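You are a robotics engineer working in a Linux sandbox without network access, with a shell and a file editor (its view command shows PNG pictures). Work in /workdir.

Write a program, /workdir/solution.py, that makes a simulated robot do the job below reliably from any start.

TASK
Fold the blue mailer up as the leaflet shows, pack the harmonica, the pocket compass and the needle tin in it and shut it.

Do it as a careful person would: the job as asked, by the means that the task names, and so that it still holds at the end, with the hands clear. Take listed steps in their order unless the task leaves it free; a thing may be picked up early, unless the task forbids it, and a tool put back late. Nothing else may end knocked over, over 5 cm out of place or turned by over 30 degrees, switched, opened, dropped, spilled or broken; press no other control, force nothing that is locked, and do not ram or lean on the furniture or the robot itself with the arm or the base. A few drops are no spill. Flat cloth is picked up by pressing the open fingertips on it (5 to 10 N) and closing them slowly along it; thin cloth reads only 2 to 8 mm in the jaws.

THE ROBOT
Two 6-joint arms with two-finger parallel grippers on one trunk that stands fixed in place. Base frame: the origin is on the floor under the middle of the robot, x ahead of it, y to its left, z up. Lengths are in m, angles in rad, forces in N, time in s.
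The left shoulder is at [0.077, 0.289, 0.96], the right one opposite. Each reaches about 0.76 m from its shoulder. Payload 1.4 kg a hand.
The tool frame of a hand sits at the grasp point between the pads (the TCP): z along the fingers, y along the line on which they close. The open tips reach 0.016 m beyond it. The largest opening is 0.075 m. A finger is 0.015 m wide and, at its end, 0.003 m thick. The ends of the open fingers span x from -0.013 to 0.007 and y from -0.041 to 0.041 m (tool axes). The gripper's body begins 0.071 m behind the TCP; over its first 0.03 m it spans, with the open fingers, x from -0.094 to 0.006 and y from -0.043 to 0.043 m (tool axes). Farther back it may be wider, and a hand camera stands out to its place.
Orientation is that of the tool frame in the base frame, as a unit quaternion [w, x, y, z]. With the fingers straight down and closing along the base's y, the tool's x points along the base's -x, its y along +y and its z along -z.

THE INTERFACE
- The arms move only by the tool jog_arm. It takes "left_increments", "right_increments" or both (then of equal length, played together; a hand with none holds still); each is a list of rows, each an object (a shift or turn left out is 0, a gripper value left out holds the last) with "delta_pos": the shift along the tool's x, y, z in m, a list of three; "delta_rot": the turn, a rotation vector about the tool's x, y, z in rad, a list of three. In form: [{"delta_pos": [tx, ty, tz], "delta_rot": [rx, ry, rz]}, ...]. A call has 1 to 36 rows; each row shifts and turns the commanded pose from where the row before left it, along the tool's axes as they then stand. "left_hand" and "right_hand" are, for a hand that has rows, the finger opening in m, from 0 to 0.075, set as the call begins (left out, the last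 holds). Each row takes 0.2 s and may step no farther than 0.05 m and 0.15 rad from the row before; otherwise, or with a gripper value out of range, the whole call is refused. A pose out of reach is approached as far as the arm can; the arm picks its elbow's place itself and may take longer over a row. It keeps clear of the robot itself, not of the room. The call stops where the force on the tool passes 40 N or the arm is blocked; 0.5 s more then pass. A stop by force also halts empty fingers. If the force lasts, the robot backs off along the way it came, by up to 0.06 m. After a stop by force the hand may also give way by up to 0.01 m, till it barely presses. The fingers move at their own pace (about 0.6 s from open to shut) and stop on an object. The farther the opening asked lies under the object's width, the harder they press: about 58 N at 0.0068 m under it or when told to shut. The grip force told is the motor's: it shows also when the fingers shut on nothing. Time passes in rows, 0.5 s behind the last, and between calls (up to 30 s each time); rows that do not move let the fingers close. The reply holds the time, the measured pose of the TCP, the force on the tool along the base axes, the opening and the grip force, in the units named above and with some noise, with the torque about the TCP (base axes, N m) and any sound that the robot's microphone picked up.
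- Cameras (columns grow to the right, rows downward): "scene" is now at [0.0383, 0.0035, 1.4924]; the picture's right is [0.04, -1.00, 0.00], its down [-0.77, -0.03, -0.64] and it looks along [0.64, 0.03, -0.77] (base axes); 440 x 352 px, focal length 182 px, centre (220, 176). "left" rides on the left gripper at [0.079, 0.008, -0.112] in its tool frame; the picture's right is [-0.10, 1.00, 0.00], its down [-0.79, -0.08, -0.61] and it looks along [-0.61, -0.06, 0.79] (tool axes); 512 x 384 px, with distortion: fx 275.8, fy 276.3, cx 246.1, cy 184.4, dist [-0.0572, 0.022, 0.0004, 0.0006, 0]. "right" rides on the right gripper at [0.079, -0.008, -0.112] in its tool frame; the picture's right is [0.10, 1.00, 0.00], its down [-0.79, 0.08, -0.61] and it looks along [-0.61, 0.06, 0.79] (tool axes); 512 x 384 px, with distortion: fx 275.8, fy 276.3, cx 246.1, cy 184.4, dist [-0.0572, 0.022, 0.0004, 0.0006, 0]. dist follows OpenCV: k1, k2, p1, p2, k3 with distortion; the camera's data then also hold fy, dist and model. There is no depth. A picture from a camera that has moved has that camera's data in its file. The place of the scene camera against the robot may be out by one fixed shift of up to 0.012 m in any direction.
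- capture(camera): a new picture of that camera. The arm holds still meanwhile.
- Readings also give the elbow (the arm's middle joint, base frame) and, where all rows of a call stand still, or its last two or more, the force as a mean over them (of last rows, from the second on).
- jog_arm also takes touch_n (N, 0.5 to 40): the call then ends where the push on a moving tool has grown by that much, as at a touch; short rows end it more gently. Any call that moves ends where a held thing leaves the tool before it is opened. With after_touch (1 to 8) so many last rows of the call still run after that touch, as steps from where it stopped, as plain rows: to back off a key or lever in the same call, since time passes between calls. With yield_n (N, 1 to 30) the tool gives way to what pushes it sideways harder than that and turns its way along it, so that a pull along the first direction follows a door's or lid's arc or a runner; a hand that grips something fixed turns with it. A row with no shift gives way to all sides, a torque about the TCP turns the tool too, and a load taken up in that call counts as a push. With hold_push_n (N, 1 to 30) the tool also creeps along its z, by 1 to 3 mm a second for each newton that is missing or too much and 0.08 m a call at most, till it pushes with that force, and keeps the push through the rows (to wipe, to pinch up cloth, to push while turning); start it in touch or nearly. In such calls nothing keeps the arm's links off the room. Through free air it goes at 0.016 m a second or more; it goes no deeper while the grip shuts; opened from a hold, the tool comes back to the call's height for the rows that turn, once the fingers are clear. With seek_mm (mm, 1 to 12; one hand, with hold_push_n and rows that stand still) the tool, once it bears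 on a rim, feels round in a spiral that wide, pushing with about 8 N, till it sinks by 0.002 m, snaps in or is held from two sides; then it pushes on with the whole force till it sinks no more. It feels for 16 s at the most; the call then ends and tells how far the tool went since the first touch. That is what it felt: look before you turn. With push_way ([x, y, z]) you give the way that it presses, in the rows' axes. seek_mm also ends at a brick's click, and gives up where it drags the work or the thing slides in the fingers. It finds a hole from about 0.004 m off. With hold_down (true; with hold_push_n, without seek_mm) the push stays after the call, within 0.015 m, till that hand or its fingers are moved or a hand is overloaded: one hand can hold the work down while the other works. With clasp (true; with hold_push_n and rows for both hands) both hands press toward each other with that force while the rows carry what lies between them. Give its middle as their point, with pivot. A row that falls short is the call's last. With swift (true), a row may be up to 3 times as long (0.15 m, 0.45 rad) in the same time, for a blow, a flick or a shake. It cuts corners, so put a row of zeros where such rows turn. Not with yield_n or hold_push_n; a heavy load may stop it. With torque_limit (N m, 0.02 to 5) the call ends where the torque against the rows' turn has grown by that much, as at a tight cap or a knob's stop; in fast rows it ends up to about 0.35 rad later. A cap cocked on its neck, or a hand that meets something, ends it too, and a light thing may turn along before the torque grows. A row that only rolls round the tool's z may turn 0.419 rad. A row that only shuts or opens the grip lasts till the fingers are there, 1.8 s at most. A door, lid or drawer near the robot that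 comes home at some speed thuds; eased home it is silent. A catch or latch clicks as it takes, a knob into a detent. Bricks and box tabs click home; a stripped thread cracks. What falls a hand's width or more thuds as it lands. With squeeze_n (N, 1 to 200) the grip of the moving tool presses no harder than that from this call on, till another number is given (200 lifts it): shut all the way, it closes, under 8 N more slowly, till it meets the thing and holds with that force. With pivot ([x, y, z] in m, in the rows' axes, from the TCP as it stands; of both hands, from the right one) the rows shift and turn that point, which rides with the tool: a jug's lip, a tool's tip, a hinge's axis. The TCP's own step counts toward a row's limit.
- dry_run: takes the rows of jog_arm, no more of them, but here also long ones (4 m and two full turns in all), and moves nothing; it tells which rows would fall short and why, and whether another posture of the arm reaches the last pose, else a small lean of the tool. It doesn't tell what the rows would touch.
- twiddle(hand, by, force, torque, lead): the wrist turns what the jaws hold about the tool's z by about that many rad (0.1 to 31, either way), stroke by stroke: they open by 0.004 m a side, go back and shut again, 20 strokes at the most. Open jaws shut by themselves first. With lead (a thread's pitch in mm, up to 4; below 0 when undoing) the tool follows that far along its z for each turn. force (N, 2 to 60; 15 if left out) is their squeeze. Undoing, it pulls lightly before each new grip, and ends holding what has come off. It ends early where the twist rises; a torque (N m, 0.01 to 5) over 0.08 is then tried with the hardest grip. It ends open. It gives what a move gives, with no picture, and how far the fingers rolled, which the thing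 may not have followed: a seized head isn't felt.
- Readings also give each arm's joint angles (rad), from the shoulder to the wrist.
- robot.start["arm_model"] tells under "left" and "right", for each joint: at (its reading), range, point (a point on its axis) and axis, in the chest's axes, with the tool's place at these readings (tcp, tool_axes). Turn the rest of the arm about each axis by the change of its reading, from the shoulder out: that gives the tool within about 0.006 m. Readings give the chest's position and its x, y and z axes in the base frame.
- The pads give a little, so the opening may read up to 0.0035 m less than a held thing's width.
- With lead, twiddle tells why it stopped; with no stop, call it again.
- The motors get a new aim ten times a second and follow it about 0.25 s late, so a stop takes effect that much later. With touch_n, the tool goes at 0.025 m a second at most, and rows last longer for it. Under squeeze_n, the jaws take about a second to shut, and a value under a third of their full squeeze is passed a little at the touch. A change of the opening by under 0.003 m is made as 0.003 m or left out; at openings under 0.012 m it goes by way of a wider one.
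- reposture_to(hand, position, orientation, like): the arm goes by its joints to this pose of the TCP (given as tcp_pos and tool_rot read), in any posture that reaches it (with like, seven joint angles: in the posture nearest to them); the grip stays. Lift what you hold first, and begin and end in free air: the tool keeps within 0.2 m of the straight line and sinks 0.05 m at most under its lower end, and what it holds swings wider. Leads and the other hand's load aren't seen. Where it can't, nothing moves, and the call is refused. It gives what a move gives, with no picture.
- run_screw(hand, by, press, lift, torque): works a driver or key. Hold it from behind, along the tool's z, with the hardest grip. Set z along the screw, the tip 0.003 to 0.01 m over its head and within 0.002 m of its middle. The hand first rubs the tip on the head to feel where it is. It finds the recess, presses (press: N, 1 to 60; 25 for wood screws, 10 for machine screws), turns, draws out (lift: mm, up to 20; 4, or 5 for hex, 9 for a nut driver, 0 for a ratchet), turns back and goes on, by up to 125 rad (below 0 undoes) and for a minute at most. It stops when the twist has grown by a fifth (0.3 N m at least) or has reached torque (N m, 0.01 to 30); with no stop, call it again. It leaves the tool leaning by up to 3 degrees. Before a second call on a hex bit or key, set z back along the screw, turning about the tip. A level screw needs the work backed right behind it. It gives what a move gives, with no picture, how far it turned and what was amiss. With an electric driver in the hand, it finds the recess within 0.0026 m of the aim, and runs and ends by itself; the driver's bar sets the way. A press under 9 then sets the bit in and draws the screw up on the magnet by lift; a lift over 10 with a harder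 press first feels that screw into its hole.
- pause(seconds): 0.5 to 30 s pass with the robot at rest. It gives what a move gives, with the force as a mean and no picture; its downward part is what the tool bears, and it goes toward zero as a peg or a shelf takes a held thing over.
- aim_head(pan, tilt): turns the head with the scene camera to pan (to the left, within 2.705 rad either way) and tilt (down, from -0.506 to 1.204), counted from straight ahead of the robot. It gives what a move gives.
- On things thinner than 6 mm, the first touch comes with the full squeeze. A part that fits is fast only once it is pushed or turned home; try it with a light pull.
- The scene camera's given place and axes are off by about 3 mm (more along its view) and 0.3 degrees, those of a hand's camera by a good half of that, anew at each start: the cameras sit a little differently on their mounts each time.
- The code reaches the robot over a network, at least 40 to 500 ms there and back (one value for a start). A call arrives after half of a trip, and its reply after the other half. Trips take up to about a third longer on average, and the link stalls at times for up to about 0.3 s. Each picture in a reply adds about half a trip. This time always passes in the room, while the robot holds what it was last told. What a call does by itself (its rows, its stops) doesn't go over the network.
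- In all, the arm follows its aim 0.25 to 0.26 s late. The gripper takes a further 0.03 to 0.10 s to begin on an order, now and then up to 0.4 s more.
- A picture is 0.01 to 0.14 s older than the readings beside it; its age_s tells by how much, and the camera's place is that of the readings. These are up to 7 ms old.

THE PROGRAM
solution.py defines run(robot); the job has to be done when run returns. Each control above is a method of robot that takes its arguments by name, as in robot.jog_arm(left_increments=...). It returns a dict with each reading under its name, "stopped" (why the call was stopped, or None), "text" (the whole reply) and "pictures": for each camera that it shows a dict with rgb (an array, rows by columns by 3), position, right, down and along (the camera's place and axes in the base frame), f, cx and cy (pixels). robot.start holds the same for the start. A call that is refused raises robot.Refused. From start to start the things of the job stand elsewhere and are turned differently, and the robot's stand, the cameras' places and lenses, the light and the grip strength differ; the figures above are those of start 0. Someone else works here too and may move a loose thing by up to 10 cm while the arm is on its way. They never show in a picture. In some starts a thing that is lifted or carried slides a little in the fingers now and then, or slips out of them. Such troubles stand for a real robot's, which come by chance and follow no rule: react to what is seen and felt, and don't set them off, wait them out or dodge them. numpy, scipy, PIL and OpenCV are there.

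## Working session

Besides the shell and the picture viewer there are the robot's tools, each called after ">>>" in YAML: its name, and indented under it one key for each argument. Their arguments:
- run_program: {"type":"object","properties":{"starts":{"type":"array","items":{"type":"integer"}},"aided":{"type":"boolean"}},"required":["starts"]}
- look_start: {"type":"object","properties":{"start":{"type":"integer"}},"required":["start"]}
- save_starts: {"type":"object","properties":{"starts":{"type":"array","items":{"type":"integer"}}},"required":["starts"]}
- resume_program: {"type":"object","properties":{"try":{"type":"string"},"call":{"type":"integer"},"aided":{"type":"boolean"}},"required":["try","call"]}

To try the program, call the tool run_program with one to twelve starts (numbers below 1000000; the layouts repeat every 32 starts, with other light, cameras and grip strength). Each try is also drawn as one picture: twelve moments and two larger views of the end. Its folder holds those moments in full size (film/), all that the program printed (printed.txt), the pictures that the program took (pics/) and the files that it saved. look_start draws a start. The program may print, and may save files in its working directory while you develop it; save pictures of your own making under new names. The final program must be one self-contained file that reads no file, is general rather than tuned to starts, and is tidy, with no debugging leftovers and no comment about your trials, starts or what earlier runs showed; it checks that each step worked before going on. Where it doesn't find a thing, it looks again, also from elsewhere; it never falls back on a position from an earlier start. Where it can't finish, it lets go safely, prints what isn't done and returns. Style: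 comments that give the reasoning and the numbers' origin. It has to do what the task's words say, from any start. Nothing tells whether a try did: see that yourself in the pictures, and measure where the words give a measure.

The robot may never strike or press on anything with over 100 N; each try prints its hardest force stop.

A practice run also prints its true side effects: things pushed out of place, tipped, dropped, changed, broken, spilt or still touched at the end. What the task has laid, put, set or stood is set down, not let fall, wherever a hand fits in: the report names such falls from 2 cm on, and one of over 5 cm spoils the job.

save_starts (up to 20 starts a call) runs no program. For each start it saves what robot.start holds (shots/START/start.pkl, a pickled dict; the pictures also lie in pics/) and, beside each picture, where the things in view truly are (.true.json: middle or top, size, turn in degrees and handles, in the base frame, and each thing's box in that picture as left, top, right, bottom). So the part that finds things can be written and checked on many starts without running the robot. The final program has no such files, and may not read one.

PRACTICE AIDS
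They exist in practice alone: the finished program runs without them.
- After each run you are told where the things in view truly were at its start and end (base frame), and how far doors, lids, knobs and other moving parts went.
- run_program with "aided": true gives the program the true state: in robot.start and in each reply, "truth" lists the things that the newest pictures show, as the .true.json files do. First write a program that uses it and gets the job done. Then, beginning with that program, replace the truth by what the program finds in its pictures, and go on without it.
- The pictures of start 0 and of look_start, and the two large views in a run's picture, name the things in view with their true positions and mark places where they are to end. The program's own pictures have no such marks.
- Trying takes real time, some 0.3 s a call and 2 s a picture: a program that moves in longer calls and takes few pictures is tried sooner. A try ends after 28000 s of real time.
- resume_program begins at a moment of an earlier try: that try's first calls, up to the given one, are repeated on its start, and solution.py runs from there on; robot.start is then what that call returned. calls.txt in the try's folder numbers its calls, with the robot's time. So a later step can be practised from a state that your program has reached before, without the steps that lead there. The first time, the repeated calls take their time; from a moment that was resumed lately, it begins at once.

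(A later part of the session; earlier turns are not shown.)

```bash
cd /workdir; cat dev/c_box.py dev/d_see.py
```

```text
# ====================================================================================================== the mailer

CARD = 3.0   # mm; the creases lie in the middle of this thickness
FRONT, BACK, LID, TUCK = 'front wall', 'back wall', 'lid', 'tuck flap'


class Panel:
    """A piece of the blank as it lies flat (mm): the piece that it hangs on, the way outward, and its outline.

    The outline starts and ends on the crease. u runs from the front wall to the lid, v to the left, w up."""

    def __init__(self, name, parent, outward, outline):
        self.name, self.parent = name, parent
        self.outline = np.c_[np.array(outline, float), np.zeros(len(outline))]
        self.outward = np.array([*outward, 0.0])
        self.axis = cross(self.outward, UP)
        self.hinge = (self.outline[0] + self.outline[-1]) / 2 + UP * CARD / 2
        # For keeping the hands off it: points 6 mm apart. For drawing it: the rims of both faces.
        corners = self.outline[:, :2].astype(np.float32)
        grid = np.mgrid[-120:280:6, -222:222:6].reshape(2, -1).T.astype(float)
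        grid = grid[((grid > corners.min(0)) & (grid < corners.max(0))).all(1)]
        points = [p for p in grid if cv2.pointPolygonTest(corners, tuple(p), False) > 0]
        for a, b in zip(corners, np.roll(corners, 1, axis=0)):
            points += list(np.linspace(a, b, int(np.linalg.norm(b - a) / 5) + 2))
        self.cloud = np.c_[points, np.full(len(points), CARD / 2)]
        rim = np.linspace(self.outline, np.roll(self.outline, -1, axis=0), 3, endpoint=False).reshape(-1, 3)
        self.slab = np.vstack([rim, rim + UP * CARD])


def blank_panels():
    """The blank's cut and creases, as measured in pictures of it laid onto the table's plane."""
    def across_v(half):
        return half + [(u, -v) for u, v in half[::-1]]

    def across_u(half, side):
        return [(u, v * side) for u, v in half] + [(-u, v * side) for u, v in half[::-1]]

    panels = [
        Panel('floor', None, (1, 0), across_v([(-51.5, 88.3), (51.5, 88.3)])),
        Panel(FRONT, 'floor', (-1, 0), across_v([(-51.5, 85), (-114.3, 85), (-114.3, 11), (-105, 5)])),
        Panel(BACK, 'floor', (1, 0), across_v([(51.5, 85), (114.4, 85)])),
        Panel(LID, BACK, (1, 0), across_v([(114.4, 77), (214.1, 77)])),
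        Panel(TUCK, LID, (1, 0), across_v([(214.1, 72.4), (250.9, 72.4), (259.8, 69.9), (266.8, 63.9), (271.2, 54.5)]))]
    ear = [(54.5, 85), (54.5, 129), (57.5, 132.4), (96.7, 132.5), (111, 107.7), (112.5, 85)]
    wing = [(116.5, 77), (117, 85), (124.7, 98.6), (135.3, 111.5), (148.6, 123.2), (160.7, 131.3), (189, 130.8),
            (207.9, 77)]
    for hand, side in (('left', 1), ('right', -1)):
        out = (0, side)
        panels += [
            Panel(hand + ' front ear', FRONT, out, [(-u, v * side) for u, v in ear]),
            Panel(hand + ' back ear', BACK, out, [(u, v * side) for u, v in ear]),
            Panel(hand + ' outer wall', 'floor', out, across_u([(52.7, 88.3), (52.7, 151.3)], side)),
            Panel(hand + ' wall top', hand + ' outer wall', out, across_u([(48.8, 151.3), (48.8, 158.1)], side)),
            Panel(hand + ' inner wall', hand + ' wall top', out, across_u([(48.8, 158.1), (45.7, 219.6)], side)),
            Panel(hand + ' lid wing', LID, out, [(u, v * side) for u, v in wing])]
    return {panel.name: panel for panel in panels}


PANELS = blank_panels()
CREASES = list(PANELS)[1:]   # a crease goes by the name of the panel that hangs on it


def ears_of(hand):
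    return [hand + ' front ear', hand + ' back ear']


def side_of(hand):
    return [hand + ' outer wall', hand + ' wall top', hand + ' inner wall']


def carries(crease, name):
    """Whether a panel moves when this crease folds."""
    return name is not None and (name == crease or carries(crease, PANELS[name].parent))


class Mailer:
    """Where the mailer's floor lies (m, degrees) and how far each crease is folded (degrees)."""

    def __init__(self, x, y, yaw, folds=None):
        self.x, self.y, self.yaw = x, y, yaw
        self.folds = {**dict.fromkeys(CREASES, 0.0), **(folds or {})}
        self.frames = {'floor': (rot_z(yaw), np.array([x, y, TABLE]))}

    @classmethod
    def of(cls, state):
        return cls(*state[:3], dict(zip(CREASES, state[3:])))

    def state(self):
        return np.array([self.x, self.y, self.yaw, *self.folds.values()])

    def folded(self, folds):
        return Mailer(self.x, self.y, self.yaw, {**self.folds, **folds})

    def moved(self, x, y, yaw):
        return Mailer(x, y, yaw, self.folds)

    def sweep(self, creases, *keys, step):
        """The mailer as these creases go from each set of angles to the next, at most a step apart."""
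        keys = np.array(keys, float)
        angles = [np.linspace(a, b, int(np.ceil(np.abs(b - a).max() / step)) + 1)[1:] for a, b in zip(keys, keys[1:])]
        return [self.folded(dict(zip(creases, row))) for row in np.vstack(angles)]

    def frame(self, name='floor'):
        """Turn and shift that take a panel from the flat drawing (in m) to the base frame."""
        if name not in self.frames:
            panel = PANELS[name]
            rot, shift = self.frame(panel.parent)
            fold = turn(panel.axis, self.folds[name] * DEG)
            self.frames[name] = rot @ fold, shift + rot @ (panel.hinge - fold @ panel.hinge) * MM
        return self.frames[name]

    def point(self, flat, name='floor'):
        """Where a point of the drawing is that rides on this panel."""
        rot, shift = self.frame(name)
        return np.asarray(flat, float) * MM @ rot.T + shift

    def way(self, flat, name='floor'):
        """The same for a direction; its length stays."""
        return np.asarray(flat, float) @ self.frame(name)[0].T

    def local(self, point, name='floor'):
        rot, shift = self.frame(name)
        return (point - shift) @ rot / MM

    def cloud(self):
        return np.vstack([self.point(panel.cloud, name) for name, panel in PANELS.items()])


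# =============================================================================================== seeing the mailer

class Camera:
    """A camera, and by what shift and turn (its own axes) it sits otherwise than it is told to."""

    def __init__(self, start, name, arm=None):
        self.name, self.arm = name, arm
        self.error = np.zeros(6)
        # The robot's description: the head's camera is out by up to 12 mm and 0.3 degrees, a hand's by far less.
        self.doubt = np.repeat((1.5 * MM, 0.2 * DEG) if arm else (8 * MM, 0.4 * DEG), 3)
        if arm:
            pos, rot = View.told_pose(start['pictures'][name])
            self.mount = arm.read_rot.T @ (pos - arm.read_pos), arm.read_rot.T @ rot


def blueness_of(rgb):
    """About +0.3 on the card, -0.3 on the wood and 0 on what is grey, in light or shade."""
    red, _, blue = np.moveaxis(rgb.astype(np.float32), 2, 0)
    return (blue - red) / (blue + red + 20)


def hand_hulls(opening):
    """The hand as its own camera sees it: the corners (m, tool axes) of each finger and of the body."""
    finger = np.array([(8, -1, 17), (8, 4, 17), (-6, -1, 17), (-6, 4, 17), (7, 18, -36), (6, 29, -54), (6, 29, -70),
                       (8, -1, -70), (-94, -1, -52), (-94, 27, -52), (-50, 12, -24)]) + (0, opening / MM / 2, 0)
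    body = np.array([(x, y, z) for x in (4, -50) for y in (-48, 48) for z in (-66, -130)])
    return finger * MM, finger * (MM, -MM, MM), body * MM


class View:
    """A picture with its camera's pose, and the pixels that the robot itself covers in it."""

    def __init__(self, camera, picture, arms):
        self.camera = camera
        self.rgb = np.asarray(picture['rgb'])
        self.size = np.array(self.rgb.shape[1::-1])
        self.focal = np.array([picture['f'], picture.get('fy', picture['f'])])
        self.centre = np.array([picture['cx'], picture['cy']])
        self.dist = picture.get('dist', np.zeros(5))
        self.told = self.told_pose(picture)
        if camera.arm:
            rot = self.told[1] @ camera.mount[1].T
            self.q = camera.arm.angles(self.told[0] - rot @ camera.mount[0], rot, camera.arm.q)
        self.slack = np.zeros(6)        # play in the joints, different in each picture
        self.marks = self.miss = None   # where the mailer's outline was found, and how far the model is from that
        self.place()
        self.hidden = np.zeros(self.size[::-1], np.uint8)
        for arm in arms:
            self.hide(arm)

    @staticmethod
    def told_pose(picture):
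        axes = np.array([picture['right'], picture['down'], picture['along']]).T
        return np.array(picture['position']), Rotation.from_matrix(axes).as_matrix()

    def place(self):
        """Work out the camera's true pose with the calibration as it now stands."""
        pos, rot = self.told
        if self.camera.arm:
            pos, rot = self.camera.arm.pose(self.q, self.camera.mount[0])
            rot = rot @ self.camera.mount[1]
        error = self.camera.error + self.slack
        self.pos, self.rot = pos + rot @ error[:3], rot @ rot_of(error[3:])

    def hide(self, arm):
        (pos, rot), own = arm.pose(), arm is self.camera.arm
        for hull in hand_hulls(arm.gap):
            corners = hull @ rot.T + pos
            if own or ((corners - self.pos) @ self.rot[:, 2]).min() > 0.02:
                self.paint(self.hidden, self.project(corners))
        for *centre, radius in [] if own else arm.balls(arm.q):
            depth = (centre - self.pos) @ self.rot[:, 2]
            if depth > radius + 0.01:
                pixel = np.clip(self.project(np.array(centre)), -3e3, 3e3).astype(int).tolist()
                cv2.circle(self.hidden, pixel, int(self.focal[0] * (radius + 0.004) / depth), 1, -1)

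    def blueness(self):
        return blueness_of(self.rgb) * (1 - self.hidden)

    def cardness(self):
        """1 on the card, -1 on the wood; grey, which may be the wall, counts a little against card."""
        return np.clip((self.blueness - 0.03) / 0.1, -1, 1) * (1 - self.hidden)

    def project(self, points):
        """Pixels of points in the base frame; those behind the lens or far outside land far outside."""
        local = (points - self.pos) @ self.rot
        depth = np.maximum(local[..., 2], 0.005)
        x, y = local[..., 0] / depth, local[..., 1] / depth
        k1, k2, p1, p2, _ = self.dist
        r2 = np.minimum(x * x + y * y, 2.0)
        gain = 1 + k1 * r2 + k2 * r2 * r2
        xy = np.clip(x * y, -1, 1)
        bent = np.stack([x * gain + 2 * p1 * xy + p2 * (r2 + 2 * np.minimum(x * x, 2)),
                         y * gain + 2 * p2 * xy + p1 * (r2 + 2 * np.minimum(y * y, 2))], -1)
        return bent * self.focal + self.centre

    def from_above(self, image, middle, half, step, height, outside=0, steep=False):
        """The image laid onto a level plane: rows run along x and columns along y, around a middle."""
        counts = [round(h / step) for h in np.broadcast_to(half, 2)]
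        x, y = np.meshgrid(*(at + np.arange(-n, n + 1) * step for at, n in zip(middle, counts)), indexing='ij')
        pixels = self.project(np.stack([x, y, np.full_like(x, height)], -1)).astype(np.float32)
        if steep:   # seen flatter than 26 degrees, things are drawn out to twice their height and more
            pixels[np.hypot(x - self.pos[0], y - self.pos[1]) > 2 * (self.pos[2] - height)] = -9
        return cv2.remap(image, pixels[..., 0], pixels[..., 1], cv2.INTER_LINEAR, borderValue=outside)

    @staticmethod
    def paint(mask, pixels):
        cv2.fillConvexPoly(mask, cv2.convexHull(np.round(np.clip(pixels, -3e3, 3e3) * 8).astype(np.int32)), 1, shift=3)

    def shadow(self, mailer):
        """The pixels that the mailer would cover."""
        mask = np.zeros(self.size[::-1], np.uint8)
        slabs = [mailer.point(panel.slab, name) for name, panel in PANELS.items()]
        for pixels in np.split(self.project(np.vstack(slabs)), np.cumsum([len(slab) for slab in slabs[:-1]])):
            self.paint(mask, pixels)
        return mask

    def misfit(self, mailer):
        """Of the pixels that the mailer would cover, how many show wood, and how many there are."""
        covered = (self.shadow(mailer) > 0) & (self.hidden == 0)
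        return np.array([(self.blueness[covered] < -0.1).sum(), covered.sum()])


def rim_points():
    """Points every 4 mm along the edges of all panels: panel, place, way along the edge, way outward."""
    rows = []
    for index, panel in enumerate(PANELS.values()):
        for a, b in zip(panel.outline, np.roll(panel.outline, -1, axis=0)):
            length, along = np.linalg.norm(b - a), unit(b - a)
            outward = cross(along, UP)
            outward *= np.sign(outward @ (a - panel.outline.mean(0)))
            if length > 9:
                spans = np.linspace(3, length - 3, int(length / 4))
                rows += [np.r_[index, a + s * along, along, outward] for s in spans]
    rows = np.array(rows)
    return rows[:, 0].astype(int), rows[:, 1:4], rows[:, 4:7], rows[:, 7:]


RIM_PANEL, RIM_PLACE, RIM_ALONG, RIM_OUTWARD = rim_points()
RIM_MOVED = np.array([[carries(crease, name) for crease in CREASES] for name in PANELS])[RIM_PANEL]


def rim_frames(mailer):
    return [np.array(part)[RIM_PANEL] for part in zip(*(mailer.frame(name) for name in PANELS))]


def each_turned(rots, vectors):
    return np.einsum('nij,nj->ni', rots, vectors)


def mark_edges(view, mailer, reach):
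    """Find, within reach (px) of where the model puts it, each bit of the outline that stands out against wood."""
    rots, shifts = rim_frames(mailer)
    place, along, outward = (each_turned(rots, part) for part in (RIM_PLACE * MM, RIM_ALONG, RIM_OUTWARD))
    sight, face = view.pos - place - shifts, rots[:, :, 2]
    # Of the card's two faces, the outline belongs to the far one where the cut edge is seen, else to the near one.
    upper = ((sight * face).sum(1) > 0) != ((sight * outward).sum(1) > 0)
    flat = RIM_PLACE + UP * np.where(upper, CARD - 0.2, 0.2)[:, None]
    points = each_turned(rots, flat * MM) + shifts
    pixels = view.project(points)
    normals = unit(view.project(points + along * MM) - pixels + 1e-9)[:, ::-1] * [1, -1]
    beyond = view.project(points + (outward + face * np.where(upper, 1, -1)[:, None]) * MM) - pixels
    normals *= np.sign((normals * beyond).sum(1))[:, None]

    def sample(image, offsets, order):
        at = pixels[:, None] + offsets[None, :, None] * normals[:, None]
        return map_coordinates(image, [at[..., 1], at[..., 0]], order=order, cval=0)

    free = (sample(view.shadow(mailer), np.array([2.0, 4.5]), 0) == 0).all(1)
    free &= ((points - view.pos) @ view.rot[:, 2] > 0.03) & (np.abs(pixels - view.size / 2) < view.size / 2 - 4).all(1)
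    # An edge has card 3 px inside and wood 3 px outside; it lies at the middle of the drop in blueness.
    offsets = np.arange(-reach - 3, reach + 3.1, 0.5)
    blue = sample(view.blueness, offsets, 1)
    drop = np.where((blue[:, :-12] > 0.1) & (blue[:, 12:] < -0.08), blue[:, 4:-8] - blue[:, 8:-4], 0)
    best = (drop * np.exp(-0.5 * (offsets[6:-6] / reach) ** 2)).argmax(1)
    weight = np.where(np.abs(np.arange(drop.shape[1]) - best[:, None]) <= 3, np.maximum(drop, 0), 0)
    found = pixels + normals * ((weight @ offsets[6:-6]) / (weight.sum(1) + 1e-9))[:, None]
    seen = np.nonzero(free & (drop.max(1) > 0.12))[0]
    view.marks = seen, flat[seen], found[seen], normals[seen]


def doubts_of(shift=0.0, yaw=0.0, creases=None):
    """How far x, y, yaw and each crease may be from what is expected."""
    return np.array([shift, shift, yaw] + [(creases or {}).get(name, 0.0) for name in CREASES]) + 1e-9


# The tool is out by 2 to 6 degrees in all: some 2 in each joint, and a little in the place and tilt of the arm's foot.
ARM_DOUBT = np.r_[[2 * DEG] * 6, 8 * MM, 8 * MM, 4 * MM, [0.6 * DEG] * 3]
SLACK_DOUBT = np.repeat((0.6 * MM, 0.15 * DEG), 3)   # about the gears' play


def fit(mailer, views, doubts, prior, spread, slack=1.0, calibrating=False, rounds=3):
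    """The mailer, moved and folded until its outline lies on the views' marks (robust Gauss-Newton).

    spread is the miss (px) at which a mark counts half, slack a factor on the play allowed to each picture's pose.
    The unknowns: the mailer's state; when calibrating, 6 for each camera and 12 for its arm; 6 for each picture."""
    cameras = list(dict.fromkeys(view.camera for view in views)) if calibrating else []
    for _ in range(rounds):
        away, sigma = [mailer.state() - prior.state()], [doubts]
        for camera in cameras:
            away += [camera.error, camera.arm.error if camera.arm else np.zeros(12)]
            sigma += [camera.doubt, ARM_DOUBT]
        away = np.concatenate(away + [view.slack for view in views])
        sigma = np.concatenate(sigma + [SLACK_DOUBT * slack] * len(views)) + 1e-9
        normal, pull = np.eye(len(away)), -away / sigma
        rots, shifts = rim_frames(mailer)
        axes = np.array([UP] + [mailer.way(PANELS[name].axis, name) for name in CREASES])
        pivots = np.array([mailer.point((0, 0, 0))] + [mailer.point(PANELS[name].hinge, name) for name in CREASES])
        for index, view in enumerate(views):
            seen, flat, found, normals = view.marks
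            points = each_turned(rots[seen], flat * MM) + shifts[seen]
            pixels = view.project(points)
            view.miss = ((found - pixels) * normals).sum(1)
            slope = np.stack([((view.project(points + 1e-5 * way) - pixels) * normals).sum(1) / 1e-5
                              for way in np.eye(3)], 1)

            def turning(about, at):
                return cross(points, slope) @ about.T - slope @ cross(about, at).T

            jac = np.zeros((len(seen), len(away)))
            jac[:, :2] = slope[:, :2]
            jac[:, 2:len(doubts)] = turning(axes, pivots) * DEG
            jac[:, 3:len(doubts)] *= RIM_MOVED[seen]
            by_camera = -np.c_[slope @ view.rot, turning(view.rot.T, np.tile(view.pos, (3, 1)))]
            first = len(doubts) + 18 * len(cameras) + 6 * index
            jac[:, first:first + 6] = by_camera
            if calibrating:
                first = len(doubts) + 18 * cameras.index(view.camera)
                jac[:, first:first + 6] = by_camera
                if view.camera.arm:
                    _, _, joints, joint_axes = view.camera.arm.chain.links(view.q)
                    by_foot = np.c_[slope, turning(np.eye(3), joints[[0, 0, 0]])]
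                    jac[:, first + 6:first + 18] = -np.c_[turning(joint_axes, joints), by_foot]
            # Neighbouring marks share their errors, so each counts as if it were good to 1 px only.
            weight = 1 / (1 + (view.miss / spread) ** 2)
            jac *= sigma
            normal += jac.T @ (jac * weight[:, None])
            pull += jac.T @ (weight * view.miss)
        step = np.linalg.solve(normal, pull) * sigma
        mailer = Mailer.of(mailer.state() + step[:len(doubts)])
        rest = iter(step[len(doubts):].reshape(-1, 6))
        for camera in cameras:
            camera.error, error = camera.error + next(rest), np.r_[next(rest), next(rest)]
            if camera.arm:
                camera.arm.correct(camera.arm.error + error)
        for view in views:
            view.slack = view.slack + next(rest)
            view.place()
    return mailer


def refine(mailer, views, doubts, prior, reaches=(8, 5, 3), slack=1.0):
    """Mark and fit in turn, ever more narrowly. The head sees the mailer half as large as a hand does."""
    for reach in reaches:
        for view in views:
            mark_edges(view, mailer, reach if view.camera.arm else max(2, reach // 2))
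        mailer = fit(mailer, views, doubts, prior, reach / 4, slack)
    return mailer


def scan(prior, views, doubts):
    """The rough match that refine needs to start from: try each doubtful number in turn, in ever finer steps, for the
    mailer that covers the most card and the least wood. A shift by one doubt has to gain 150 px."""
    def score(state):
        mailer = Mailer.of(state)
        gain = sum(cv2.sumElems(view.cardness * view.shadow(mailer))[0] * (1 if view.camera.arm else 4)
                   for view in views)
        return gain - 150 * (((state - prior.state()) / doubts) ** 2).sum()

    state = prior.state()
    widths = doubts / np.r_[3 * MM, 3 * MM, 1.2, [3.0] * len(CREASES)]   # in units of what refine can make up
    best = score(state)
    for step, count in ((0.5, 4), (0.33, 2), (0.33, 5), (0.17, 2), (0.08, 2)):
        for index in np.argsort(-widths):
            if widths[index] * step < 0.3:
                break
            around = state
            for k in (*range(-count, 0), *range(1, count + 1)):
                trial = around + k * step * doubts * (np.arange(len(doubts)) == index)
                gain = score(trial)
                if gain > best:
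                    best, state = gain, trial
    return Mailer.of(state)


def search_flat(view, middle, half, yaws):
    """The flat blank's best match in a view laid onto the table, and the share of it that is seen blue there."""
    step, size = 5 * MM, 56   # the pattern reaches 280 mm from the floor's middle, as far as the tuck flap
    blue = view.from_above(np.clip(view.blueness / 0.2, -1, 1), middle, half + size * step, step, TABLE + 2 * MM)
    best = None
    for yaw in yaws:
        shape = np.zeros((2 * size + 1,) * 2, np.uint8)
        for panel in PANELS.values():
            corners = (panel.outline * MM @ rot_z(yaw).T)[:, 1::-1] / step + size
            cv2.fillPoly(shape, [np.round(corners * 8).astype(np.int32)], 1, shift=3)
        pattern = 2 * shape.astype(np.float32) - cv2.dilate(shape, np.ones((7, 7), np.uint8))
        _, score, _, (column, row) = cv2.minMaxLoc(cv2.matchTemplate(blue, pattern, cv2.TM_CCORR))
        if best is None or score > best[0]:
            share = (blue[row:row + len(shape), column:column + len(shape)][shape > 0] > 0.5).mean()
            centre = np.array(middle) + (np.array([row, column]) - (len(blue) - len(shape)) / 2) * step
            best = score, Mailer(*centre, yaw), share
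    return best[1:]


def align(view, mailer):
    """Mark the flat blank's outline in a view whose camera may be centimetres and degrees from where it is read."""
    seen, _ = search_flat(view, (mailer.x, mailer.y), 0.08, mailer.yaw + np.arange(-12, 13, 2))
    spin = rot_z(mailer.yaw - seen.yaw)
    pos = mailer.point((0, 0, 0)) + spin @ (view.pos - seen.point((0, 0, 0)))
    view.slack = np.r_[view.rot.T @ (pos - view.pos), vec_of(view.rot.T @ spin @ view.rot)]
    view.place()
    refine(mailer, [view], doubts_of(), mailer, (14, 9, 5, 3), slack=30)
    view.slack = np.zeros(6)
    view.place()


def calibrate(prior, views):
    """Fit the blank's place, the joints' zeros and the cameras' mounts to all the marked views at once."""
    mailer = prior
    for spread in (30, 8, 2):
        mailer = fit(mailer, views, doubts_of(0.02, 3), prior, spread, calibrating=True, rounds=2)
    for view in views:
        mark_edges(view, mailer, 3)
    return fit(mailer, views, doubts_of(0.02, 3), prior, 0.6, calibrating=True)


def tie_fingertips(views):
    """Shift the arm's tool to where its own camera sees the two open fingertips.

    The fingers are the only thing that is grey in all the views, so the views' median shows them alone. It is enlarged
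    four times, and the apex of the grey patch is sought around each place where a tip should be."""
    view, camera, arm = views[0], views[0].camera, views[0].camera.arm
    colour = np.median([np.abs(blueness_of(each.rgb)) for each in views], axis=0)
    colour = cv2.resize(colour, None, fx=4, fy=4, interpolation=cv2.INTER_CUBIC)
    view.slack = np.zeros(6)
    view.place()
    pos, rot = arm.pose(view.q)
    corners = pos + np.array([(6, -39, 14), (6, 39, 14)]) * MM @ rot.T
    found = []
    for column, row in np.round(4 * view.project(corners)).astype(int):
        patch = colour[row - 48:row + 64, column - 48:column + 48]
        _, parts = cv2.connectedComponents((patch < np.percentile(patch, (3, 70)).mean()).astype(np.uint8))
        rows, columns = np.nonzero(parts == np.bincount(parts[-1], parts[-1] > 0).argmax())
        apex = np.array([columns[rows < rows.min() + 8].mean() + column - 48, rows.min() + row - 48])
        found.append((apex - 1.5) / 4)
    slope = np.stack([(view.project(corners + MM * way) - view.project(corners)).ravel() for way in rot.T], 1)
    shift = np.linalg.lstsq(slope, (np.array(found) - view.project(corners)).ravel(), rcond=None)[0]
    if np.linalg.norm(shift) < 8:   # mm; more than the mount can be out means that something else was found
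        arm.chain.tcp = arm.chain.tcp + arm.chain.rot @ shift * MM
        camera.error[:3] -= camera.mount[1].T @ shift * MM
```

```bash
cd /workdir; cat dev/f_room.py dev/m_work.py
```

```text
# ================================================================================= seeing the table and the things

def tints_of(view, mailer=None):
    """Log ratios red/green and green/blue, less the wood's, and log brightness; NaN on the robot and the mailer."""
    red, green, blue = np.moveaxis(np.log(cv2.GaussianBlur(view.rgb.astype(np.float32), (0, 0), 0.7) + 8), 2, 0)
    tints = np.dstack([red - green, green - blue, green])
    tints[cv2.dilate(view.hidden | (view.shadow(mailer) if mailer else 0), np.ones((5, 5), np.uint8)) > 0] = np.nan
    wood = tints[tints[..., 0] + tints[..., 1] > 0.3]
    return tints - (np.median(wood, 0) if len(wood) else np.zeros(3, np.float32))


def mosaic(views, layers, *plane):
    """One layer for each view, laid onto a level plane; their median drops what only one of them shows."""
    tops = np.sort([view.from_above(layer, *plane, np.nan, steep=True) for view, layer in zip(views, layers)], 0)
    count = np.isfinite(tops).sum(0)[None]
    lower, upper = np.maximum(count - 1, 0) // 2, count // 2 % len(tops)
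    return (np.take_along_axis(tops, lower, 0) + np.take_along_axis(tops, upper, 0))[0] / 2


def disc(radius):
    return cv2.getStructuringElement(cv2.MORPH_ELLIPSE, (2 * radius + 1,) * 2)


def edges_of(tints, least):
    """Each edge in a picture as a complex number: its angle is twice that of the normal, whichever side is darker,
    and its size nears 1 where the step per pixel passes least. Colour counts more than brightness."""
    along_x, along_y = (cv2.Sobel(tints * np.float32([2.5, 1.5, 1]), -1, *order) / 8 for order in ((0, 1), (1, 0)))
    slope = along_x + 1j * along_y
    return (slope ** 2).sum(2) * (1 / ((np.abs(slope) ** 2).sum(2) + least ** 2))


class Thing:
    """One of the things to pack, with its sizes (mm) as measured in pictures. It is known by a patch on its top: the
    harmonica's steel cover, the compass's dial, the tin's red lid. patch is its length, width and corner radius; tint
    mixes the two log ratios to about 1 on it and 0 on wood."""
    HEIGHT = 0.016   # all three are 16 or 17 mm high

    def __init__(self, name, length, width, tint, patch):
        self.name, self.length, self.width = name, length * MM, width * MM
        self.tint, self.patch = np.float32([*tint, 0]), patch
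        self.round = length == width
        self.pos, self.yaw = None, 0.0   # on the table; of a round thing, yaw is where its loop points

    def search(self, views, tints, middle, half, step, yaws, allowed=None, floor=TABLE, on_wood=True):
        """Score, place and turn of the best match. Each sixth of the patch's outline has to show. On wood, each sixth
        should also have the tint and none of the rim around it, and farther out there should be nothing: a copper
        can's top looks like the dial. Colour alone would not do, as steel mirrors the room and glare washes it out."""
        size = int((self.patch[0] / 2 + 28) * MM / step) + 1
        half = np.round(np.array(half) / step) * step
        plane = middle, half + size * step, step, floor + self.HEIGHT
        colour = np.nan_to_num(mosaic(views, [layer @ self.tint for layer in tints], *plane))
        edges = np.array([edges_of(view.from_above(layer, *plane, (np.nan,) * 3, steep=True), 0.012 + 8 * step)
                          for view, layer in zip(views, tints)])
        edges = np.nansum(edges, 0) / np.maximum(np.isfinite(edges).sum(0), 1)
        clutter, colour = np.abs(edges) + 2 * np.clip(-colour - 0.8, 0, 1), np.clip(colour, -0.3, 1.5)
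        grid = np.moveaxis(np.mgrid[-size:size + 1, -size:size + 1], 0, 2) * step / MM
        corner, radius, best = np.array(self.patch[:2]) / 2, self.patch[2], (-np.inf,)

        def mean(image, area, factor=1.0):
            return cv2.filter2D(np.float32(image), -1, np.float32(area * factor / area.sum()))[size:-size, size:-size]

        for yaw in [self.yaw] if self.round else yaws:
            local = grid @ rot_z(yaw)[:2, :2]
            beyond = np.abs(local) - corner + radius
            outside = np.linalg.norm(np.maximum(beyond, 0), axis=2) + np.minimum(beyond.max(2), 0) - radius   # mm
            bearing = np.arctan2(local[..., 1] / corner[1], local[..., 0] / corner[0])
            sixths = np.round(bearing / (60 * DEG)) % 6 == np.arange(6)[:, None, None]
            normal = 2 * np.arctan2(*np.gradient(outside)[::-1])
            line = [mean(edges.real, part, np.cos(normal)) + mean(edges.imag, part, np.sin(normal))
                    for part in np.exp(-0.5 * (outside / max(1.2, 0.6 * step / MM)) ** 2) * sixths]
            score = (np.min(line, 0) + np.mean(line, 0)) / 2
            if on_wood:
                within = np.clip(0.5 - outside * MM / step, 0, 1)
                face = [mean(colour, part) for part in within * sixths]
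                rim = [mean(colour, part) for part in (1 - within) * (outside < 8) * sixths]
                score += np.clip(np.min(face, 0) - np.max(rim, 0) + np.mean(face, 0) - np.mean(rim, 0), -2, 1.6) / 4
                score -= 0.7 * mean(clutter, (outside > 16) & (outside < 27))
            places = middle - half + np.moveaxis(np.indices(score.shape), 0, 2) * step
            if allowed:
                score = score * allowed(places)
            if score.max() > best[0]:
                best = score.max(), places[np.unravel_index(score.argmax(), score.shape)], yaw
        return best

    def find_loop(self, view, tints):
        """The brass loop is the yellowest spot 2 to 5 mm outside the case; it sits half way up."""
        turns = np.arange(-180, 180, 5)
        ring = [[(*self.pos, TABLE + 0.009) + rot_z(a) @ (r * MM, 0, 0) for r in (26, 27.5, 29)] for a in turns]
        pixels = view.project(np.array(ring))
        yellow = np.nan_to_num(tints[..., 1] - tints[..., 0])
        yellow = map_coordinates(yellow, [pixels[..., 1], pixels[..., 0]], order=1).mean(1)
        self.yaw = turns[(yellow - np.minimum(np.roll(yellow, 4), np.roll(yellow, -4)).clip(0) * 2).argmax()]

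    def cloud(self):
        spots = np.mgrid[-1:1:9j, -1:1:5j].reshape(2, -1).T
        spots = spots[np.linalg.norm(spots, axis=1) <= 1.1] if self.round else spots
        spots = self.pos + spots * (self.length / 2, self.width / 2) @ rot_z(self.yaw)[:2, :2].T
        return np.c_[spots, np.full(len(spots), TABLE + 0.014)]

    def discs(self, pos, yaw):
        """Its footprint at a place, as a row of discs (x, y, radius)."""
        reach = (self.length - self.width) / 2
        spine = np.linspace(-reach, reach, 5)[:, None] * rot_z(yaw)[:2, 0]
        return np.c_[pos + spine, np.full(5, self.width / 2 + 0.005)]


def things_to_pack():
    return [Thing('harmonica', 100, 27, (-5, 0), (88, 25, 2)),
            Thing('pocket compass', 48, 48, (-5, 0), (42, 42, 21)),
            Thing('needle tin', 48, 36, (3, -3), (48, 36, 3))]


class Table:
    """The bare wood around the mailer, as a grid of cells over all that the arms can reach."""
    MIDDLE, HALF, CELL = np.array([0.5, 0.0]), np.array([0.39, 0.75]), 0.005

    def __init__(self, views, tints, mailer):
        sharp = mosaic(views, [self.sharpness(layer) for layer in tints], self.MIDDLE, self.HALF, self.CELL, TABLE)
        self.places = self.MIDDLE - self.HALF + np.moveaxis(np.indices(sharp.shape), 0, 2) * self.CELL
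        self.plain, self.seed = sharp < 0.4, self.cell(mailer.point((20, 0, 0)))
        # The front edge is the first row, from the mailer toward the robot, that is mostly twice as sharp as the grain.
        rows = np.ma.median(np.ma.masked_invalid(sharp[:, 50:250]), 1).filled(1)
        row = np.nonzero(rows[:self.seed[0]] > 2 * rows[self.seed[0]:self.seed[0] + 20].min())[0].max(initial=0)
        self.edge = self.places[row, 0, 0]
        self.plain |= self.distance(mailer.cloud()) < 0.02
        self.plain[:row + 1] = False
        self.flood(0.02)

    @staticmethod
    def sharpness(tints):
        """Whatever stands on the table has sharp edges in colour or brightness; the grain and the glare have none."""
        steps = cv2.morphologyEx(np.nan_to_num(tints), cv2.MORPH_GRADIENT, disc(2)) @ np.float32([2, 0, 1])
        return np.where(cv2.dilate(np.isnan(tints[..., 0]).astype(np.uint8), disc(2)), np.float32('nan'), steps)

    def cell(self, points):
        cells = np.round((np.asarray(points)[..., :2] - self.places[0, 0]) / self.CELL).astype(int)
        return tuple(np.moveaxis(np.clip(cells, 0, np.array(self.places.shape[:2]) - 1), -1, 0))

    def distance(self, points):
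        """For each cell, how far it is from the nearest of these points."""
        mask = np.ones(self.places.shape[:2], np.uint8)
        mask[self.cell(points)] = 0
        return cv2.distanceTransform(mask, cv2.DIST_L2, 5) * self.CELL

    def flood(self, radius):
        """Bare is what a disc can reach from the mailer, specks aside. All beyond that is clutter."""
        size = round(radius / self.CELL)
        _, parts, stats, _ = cv2.connectedComponentsWithStats((~self.plain).astype(np.uint8))
        plain = (self.plain | (stats[:, cv2.CC_STAT_AREA] < 30)[parts]).astype(np.uint8)
        _, parts = cv2.connectedComponents(cv2.erode(plain, disc(size)))
        self.bare = cv2.dilate((parts == parts[self.seed]).astype(np.uint8), disc(size + size // 4)) & plain > 0
        self.off_bare = self.distance(self.places[self.bare])
        clutter = ~self.bare & (self.places[..., 0] > self.edge + 0.03)
        self.off_clutter = self.distance(self.places[clutter])
        # For the hands: the radio kit far on the right is 0.1 m high, the leaflet and the wall are taller.
        foot = self.places[clutter & (self.off_bare < 0.06)][::3]
        self.cloud = np.vstack([np.c_[foot, np.full(len(foot), TABLE + z)][(foot[:, 1] > -0.38) | (z < 0.11)]
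                                for z in np.arange(0.01, 0.3, 0.03)])

    def take_out(self, things):
        """The things will move, so they don't count as clutter; a wider disc then keeps out of the kit's gaps."""
        for thing in things:
            near = self.distance(thing.discs(thing.pos, thing.yaw)) < thing.width / 2 + 0.03
            self.plain |= near & (self.places[..., 0] > self.edge)
        self.seed = self.cell((self.edge + 0.15, self.places[self.seed][1]))
        self.flood(0.06)

    def near_bare(self, points):
        return self.off_bare[self.cell(points)] < 0.045

    def room(self, points):
        """How far points are from the wall, the leaflet and the kit."""
        return self.off_clutter[self.cell(points)]


# ======================================================================================= getting about and looking

TIP = (0, 0, 14)      # between the fingers' ends (mm, tool axes)
FLEX = 0.2 * MM       # how far the fingertips give per newton without the joints' readings showing it
PLATE = 0.153, 0.93   # x and z of the upper front edge of the plate that the arms stand on
WIDE_OPEN = 0.075
FULL_SQUEEZE = 200    # lifts the limit on the grip


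class Finger:
    """A point of a hand (mm, tool axes) that pushes card along stations: (point, orientation, push, ways of lagging).
    It keeps the further push that was needed along each of these ways, between the least and the most given for it."""

    def __init__(self, arm, tip, most, least=None):
        self.arm, self.tip, self.most = arm, tip, np.array(most, float)
        self.least = -self.most if least is None else np.array(least, float)
        self.extra = np.zeros(len(most))

    def way(self, stations):
        way = Way(self.arm, self.tip)
        for point, rot, push, ways in stations:
            push = six(push) + self.extra @ [six(w) for w in ways]
            way.to(point + FLEX * push[:3], rot, push=push)
        return way

    def make_up(self, ways):
        wanted = self.extra + 0.8 * self.arm.lacking(*ways)
        if ((wanted < self.least) | (wanted > self.most)).any():   # a push that can't grow mustn't be counted on
            wanted = self.extra + 0.8 * np.array([self.arm.lacking(way)[0] for way in ways])
        self.extra = np.clip(wanted, self.least, self.most)


class Worker:
    """The robot at the table: what it knows of the scene, how it looks, and how it gets about."""
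    # Poses (x, y, z, yaw, pitch, lean) of the left hand, mirrored for the right, for a blank around x = 0.47.
    # They turn each joint over the range that the folding uses, so that the calibration holds there.
    CALIBRATION = ((0.32, 0.14, 0.93, -35, 0, 0), (0.26, 0.05, 0.88, -15, 10, 0), (0.30, 0.0, 0.90, 0, 20, 25),
                   (0.42, 0.16, 0.90, -80, 10, 0), (0.46, 0.14, 0.90, -100, 0, -15), (0.40, 0.14, 0.84, -90, 45, 0),
                   (0.36, 0.20, 0.84, -60, 25, 0), (0.36, 0.0, 0.84, 0, 10, 45), (0.30, -0.05, 0.95, 20, 10, 30))
    # Views (x, y, z, yaw, pitch) from high up that together show the left half of the table.
    OVERVIEW = ((0.27, 0.30, 1.0, 12, -8), (0.42, 0.22, 1.0, -10, 12), (0.38, 0.32, 0.98, 18, 3))

    def __init__(self, robot):
        self.robot = robot
        self.body = Body(robot)
        self.left, self.right = self.arms = self.body.arms
        self.eyes = {None: Camera(robot.start, 'scene')}
        self.eyes.update({arm: Camera(robot.start, arm.hand, arm) for arm in self.arms})
        self.box = self.table = None
        self.things = things_to_pack()
        self.fast = set()   # creases that the folded sides hold

    def obstacles(self, but=None, lowest=0.0):
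        """A tree of points on all that is known to stand higher than lowest; the origin keeps it from being empty."""
        clouds = [thing.cloud() for thing in self.things if thing.pos is not None and thing is not but]
        clouds += ([self.table.cloud] if self.table else []) + ([self.box.cloud()] if self.box else [])
        return cKDTree(np.vstack([np.zeros((1, 3))] + [cloud[cloud[:, 2] > TABLE + lowest] for cloud in clouds]))

    @staticmethod
    def gaps(tree, balls):
        """How far balls are from these obstacles, and from the plate that the arms stand on."""
        plate = np.linalg.norm(np.maximum(balls[..., [0, 2]] - PLATE, 0), axis=-1)
        return np.minimum(tree.query(balls[..., :3], distance_upper_bound=0.09)[0], plate) - balls[..., 3]

    def travel(self, arm, pos, rot, tip=(0, 0, 0), opening=None):
        """Take a hand through free air to a pose. Where the direct way passes close by something, try detours
        that back out from the start and come in to the goal from above, from the side or from the robot."""
        tree, other, way = self.obstacles(), self.body.other(arm).balls(), Way(arm, tip)
        goal = arm.posture(pos, rot, way.tip)
        widest = max(arm.gap, opening or 0)
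        ends, random = [(q, *arm.pose(q)) for q in (way.q, goal)], np.random.default_rng(0)

        def judge(shifts):
            """Whether the way by these shifts from its two ends is blocked, its cost, the shifts and its postures."""
            postures = [arm.chain.solve(at + shift, axes, q, 0.05, rounds=6)[0]
                        for (q, at, axes), shift in zip(ends, shifts) if shift.any()] + [goal]
            balls = np.array([arm.balls(q, widest) for q in [way.q] + arm.between([way.q, *postures])])
            gaps = np.minimum(self.gaps(tree, balls), balls[..., 2] - balls[..., 3] - TABLE + 0.008)
            gaps = np.minimum(gaps.min(1), [room_between(b, other) - 0.008 for b in balls])
            # 30 mm are wanted, as the hand trails its aim; near the ends, only as much as can be won there.
            won = 0.006 * np.arange(len(gaps))
            lack = np.maximum(np.minimum(0.03, np.minimum(gaps[0] + won, gaps[-1] + won[::-1])) - gaps, 0)
            blocked = ((gaps <= 0.004) & (lack >= 0.004)).any()
            return blocked, lack.max() + 0.1 * lack.sum() + 1e-4 * len(gaps), shifts, postures

        def detour(axes, most):
            ways = [-axes[:, 2], UP, (0, arm.side, 0), (-1, 0, 0)]
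            return unit(random.random(4) ** 3 @ ways) * random.uniform(0.03, most) * (random.random() < 0.8)

        best = judge(np.zeros((2, 3)))
        for attempt in range(300):
            if not best[0] and best[1] < 0.007 + 2e-4 * attempt:   # the longer it takes, the less is asked
                break
            if attempt > 10 and attempt % 2:
                shifts = best[2] + random.normal(0, 0.03, (2, 3))
            else:
                shifts = np.array([detour(axes, min(0.3, 0.13 + 0.003 * attempt)) for _, _, axes in ends])
            best = min(best, judge(shifts), key=lambda judged: judged[:2])
        else:
            raise Trouble('the %s hand finds no free way' % arm.hand)
        self.body.follow(way.through(best[3]), openings=None if opening is None else {arm: opening})

    def aside(self, *arms):
        """Out of the head's view of the table's middle, with the hand's camera turned to it."""
        for arm in arms:
            pos = np.array([0.30, 0.33 * arm.side, 0.97])
            if np.linalg.norm(arm.pose(arm.q_aim)[0] - pos) > 0.005:
                self.travel(arm, pos, rot_z(-20 * arm.side) @ DOWN)

    def steer(self, finger, stations, chunk=2, astray=np.inf):
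        """Take a finger along stations, making up for its lag after every few. Returns False once it is astray."""
        for first in range(0, len(stations), chunk):
            part = stations[first:first + chunk]
            self.body.follow(finger.way(part))
            if np.linalg.norm(finger.arm.lag()[:3]) > astray:
                return False
            finger.make_up(part[-1][3])
        return True

    def ease(self, arm):
        """Stop pushing, where the hand now is."""
        self.body.follow(Way(arm, arm.tip / MM).by(-arm.lag()[:3], push=np.zeros(6), rows=2))

    def let_go(self, arm, opening=0.03, back=0.06):
        """Open the fingers and draw back along them."""
        self.ease(arm)
        self.body.rest(arm, rows=2, opening=opening, squeeze_n=FULL_SQUEEZE)
        way = Way(arm)
        self.body.follow(way.by(-back * way.rot[:, 2], speed=0.015))

    def hand(self, arm, lean=0.0, pitch=0.0):
        """A hand's orientation, square to the mailer: its wrist leans to its own side and pitches toward the robot."""
        return rot_z((self.box.yaw + 45) % 90 - 45) @ rot_x(-lean * arm.side) @ rot_y(-pitch) @ DOWN

    @staticmethod
    def bearing(arm, point):
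        """Direction (degrees) and distance of a point from the arm's foot."""
        away = point[:2] - arm.chain.point[0, :2]
        return np.arctan2(away[1], away[0]) / DEG, np.linalg.norm(away)

    def outreach(self, arm, point):
        """Fingers down with the camera toward the arm's foot, pitched as far as the arm's model needs to get there."""
        yaw, distance = self.bearing(arm, point)
        return rot_z(yaw) @ rot_y(-np.interp(distance, (0.40, 0.63, 0.72), (5, 42, 60))) @ DOWN

    def look(self, arm=None):
        camera = self.eyes[arm]
        return View(camera, self.robot.capture(camera=camera.name)['pictures'][camera.name], self.arms)

    def look_from(self, arm, pos, rot):
        self.travel(arm, np.array(pos), rot, opening=WIDE_OPEN)
        self.body.settle(arm, within=3 * MM, rounds=1)
        return self.look(arm)

    def look_over(self, arm):
        views = [self.look_from(arm, (x, y * arm.side, z), rot_z(yaw * arm.side) @ rot_y(-pitch) @ DOWN)
                 for x, y, z, yaw, pitch in self.OVERVIEW]
        self.aside(arm)
        return views

    def find_blank(self):
        """Look for the flat blank with the head, straight ahead and then to either side. Returns the view."""
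        self.aside(*self.arms)
        for pan in (0.0, 0.35, -0.35):
            self.robot.aim_head(pan=pan, tilt=1.05)
            view = self.look()
            box, share = search_flat(view, (0.43, 0.6 * pan), 0.3, np.arange(-180, 180, 4))
            if share >= 0.6:
                self.box = refine(box, [view], doubts_of(0.02, 5), box, (8, 6, 4), slack=0)
                return view
        raise Trouble('no flat blue blank is in sight')

    def survey(self):
        """Find the flat blank and calibrate the arms and the cameras on its outline. Returns the hands' views."""
        for camera in self.eyes.values():
            camera.error = np.zeros(6)
        for arm in self.arms:
            arm.correct(np.zeros(12))
        views, high = [self.find_blank()], []
        toward = (self.box.point((45, 0, 0)) - (0.47, 0, TABLE)) / 2
        for arm in self.arms:
            for x, y, z, yaw, pitch, lean in self.CALIBRATION:
                pos = np.array([x, y * arm.side, z]) + toward
                rot = rot_x(-lean * arm.side) @ rot_z(yaw * arm.side) @ rot_y(-pitch) @ DOWN
                if arm.reaches(pos, rot):
                    views.append(self.look_from(arm, pos, rot))
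                    align(views[-1], self.box)
            high += self.look_over(arm)
        box = calibrate(self.box, views)
        for view in high:   # these show too little of the blank to be aligned by themselves
            view.place()
            mark_edges(view, box, 6)
        self.box = calibrate(box, views + high)
        # A sound fit misses the marks by a few tenths of a pixel; it is worse if the blank was moved meanwhile.
        if np.median(np.abs(np.concatenate([view.miss for view in views[1:]]))) > 0.8:
            raise Trouble('the pictures of the blank do not agree')
        for arm in self.arms:
            tie_fingertips([view for view in views if view.camera.arm is arm])
        for view in views + high:
            view.place()
        return views[1:] + high

    def measure(self, loose=(), doubt=24, shift=5 * MM):
        """Fit the mailer anew to pictures by all three cameras. Loose creases may be far from where they are
        expected, other bent ones a few degrees. Where much wood shows in the mailer's place, search farther."""
        views, prior = [self.look(arm) for arm in self.eyes], self.box
        flat = {name for name in CREASES if prior.point(PANELS[name].outline, name)[:, 2].max() < TABLE + 0.001}
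        creases = {name: 6 if prior.folds[name] > 10 else 3 for name in set(CREASES) - self.fast - flat}
        doubts = doubts_of(shift, shift / (2.5 * MM), {**creases, **dict.fromkeys(loose, doubt)})
        self.box = refine(scan(prior, views, doubts), views, doubts, prior)
        wood, covered = sum(view.misfit(self.box) for view in views)
        if wood > (0.2 if FRONT in self.fast else 0.1) * covered and shift < 0.05:   # packed things look like wood
            self.box = prior
            self.measure(loose, doubt, shift=0.05)
```

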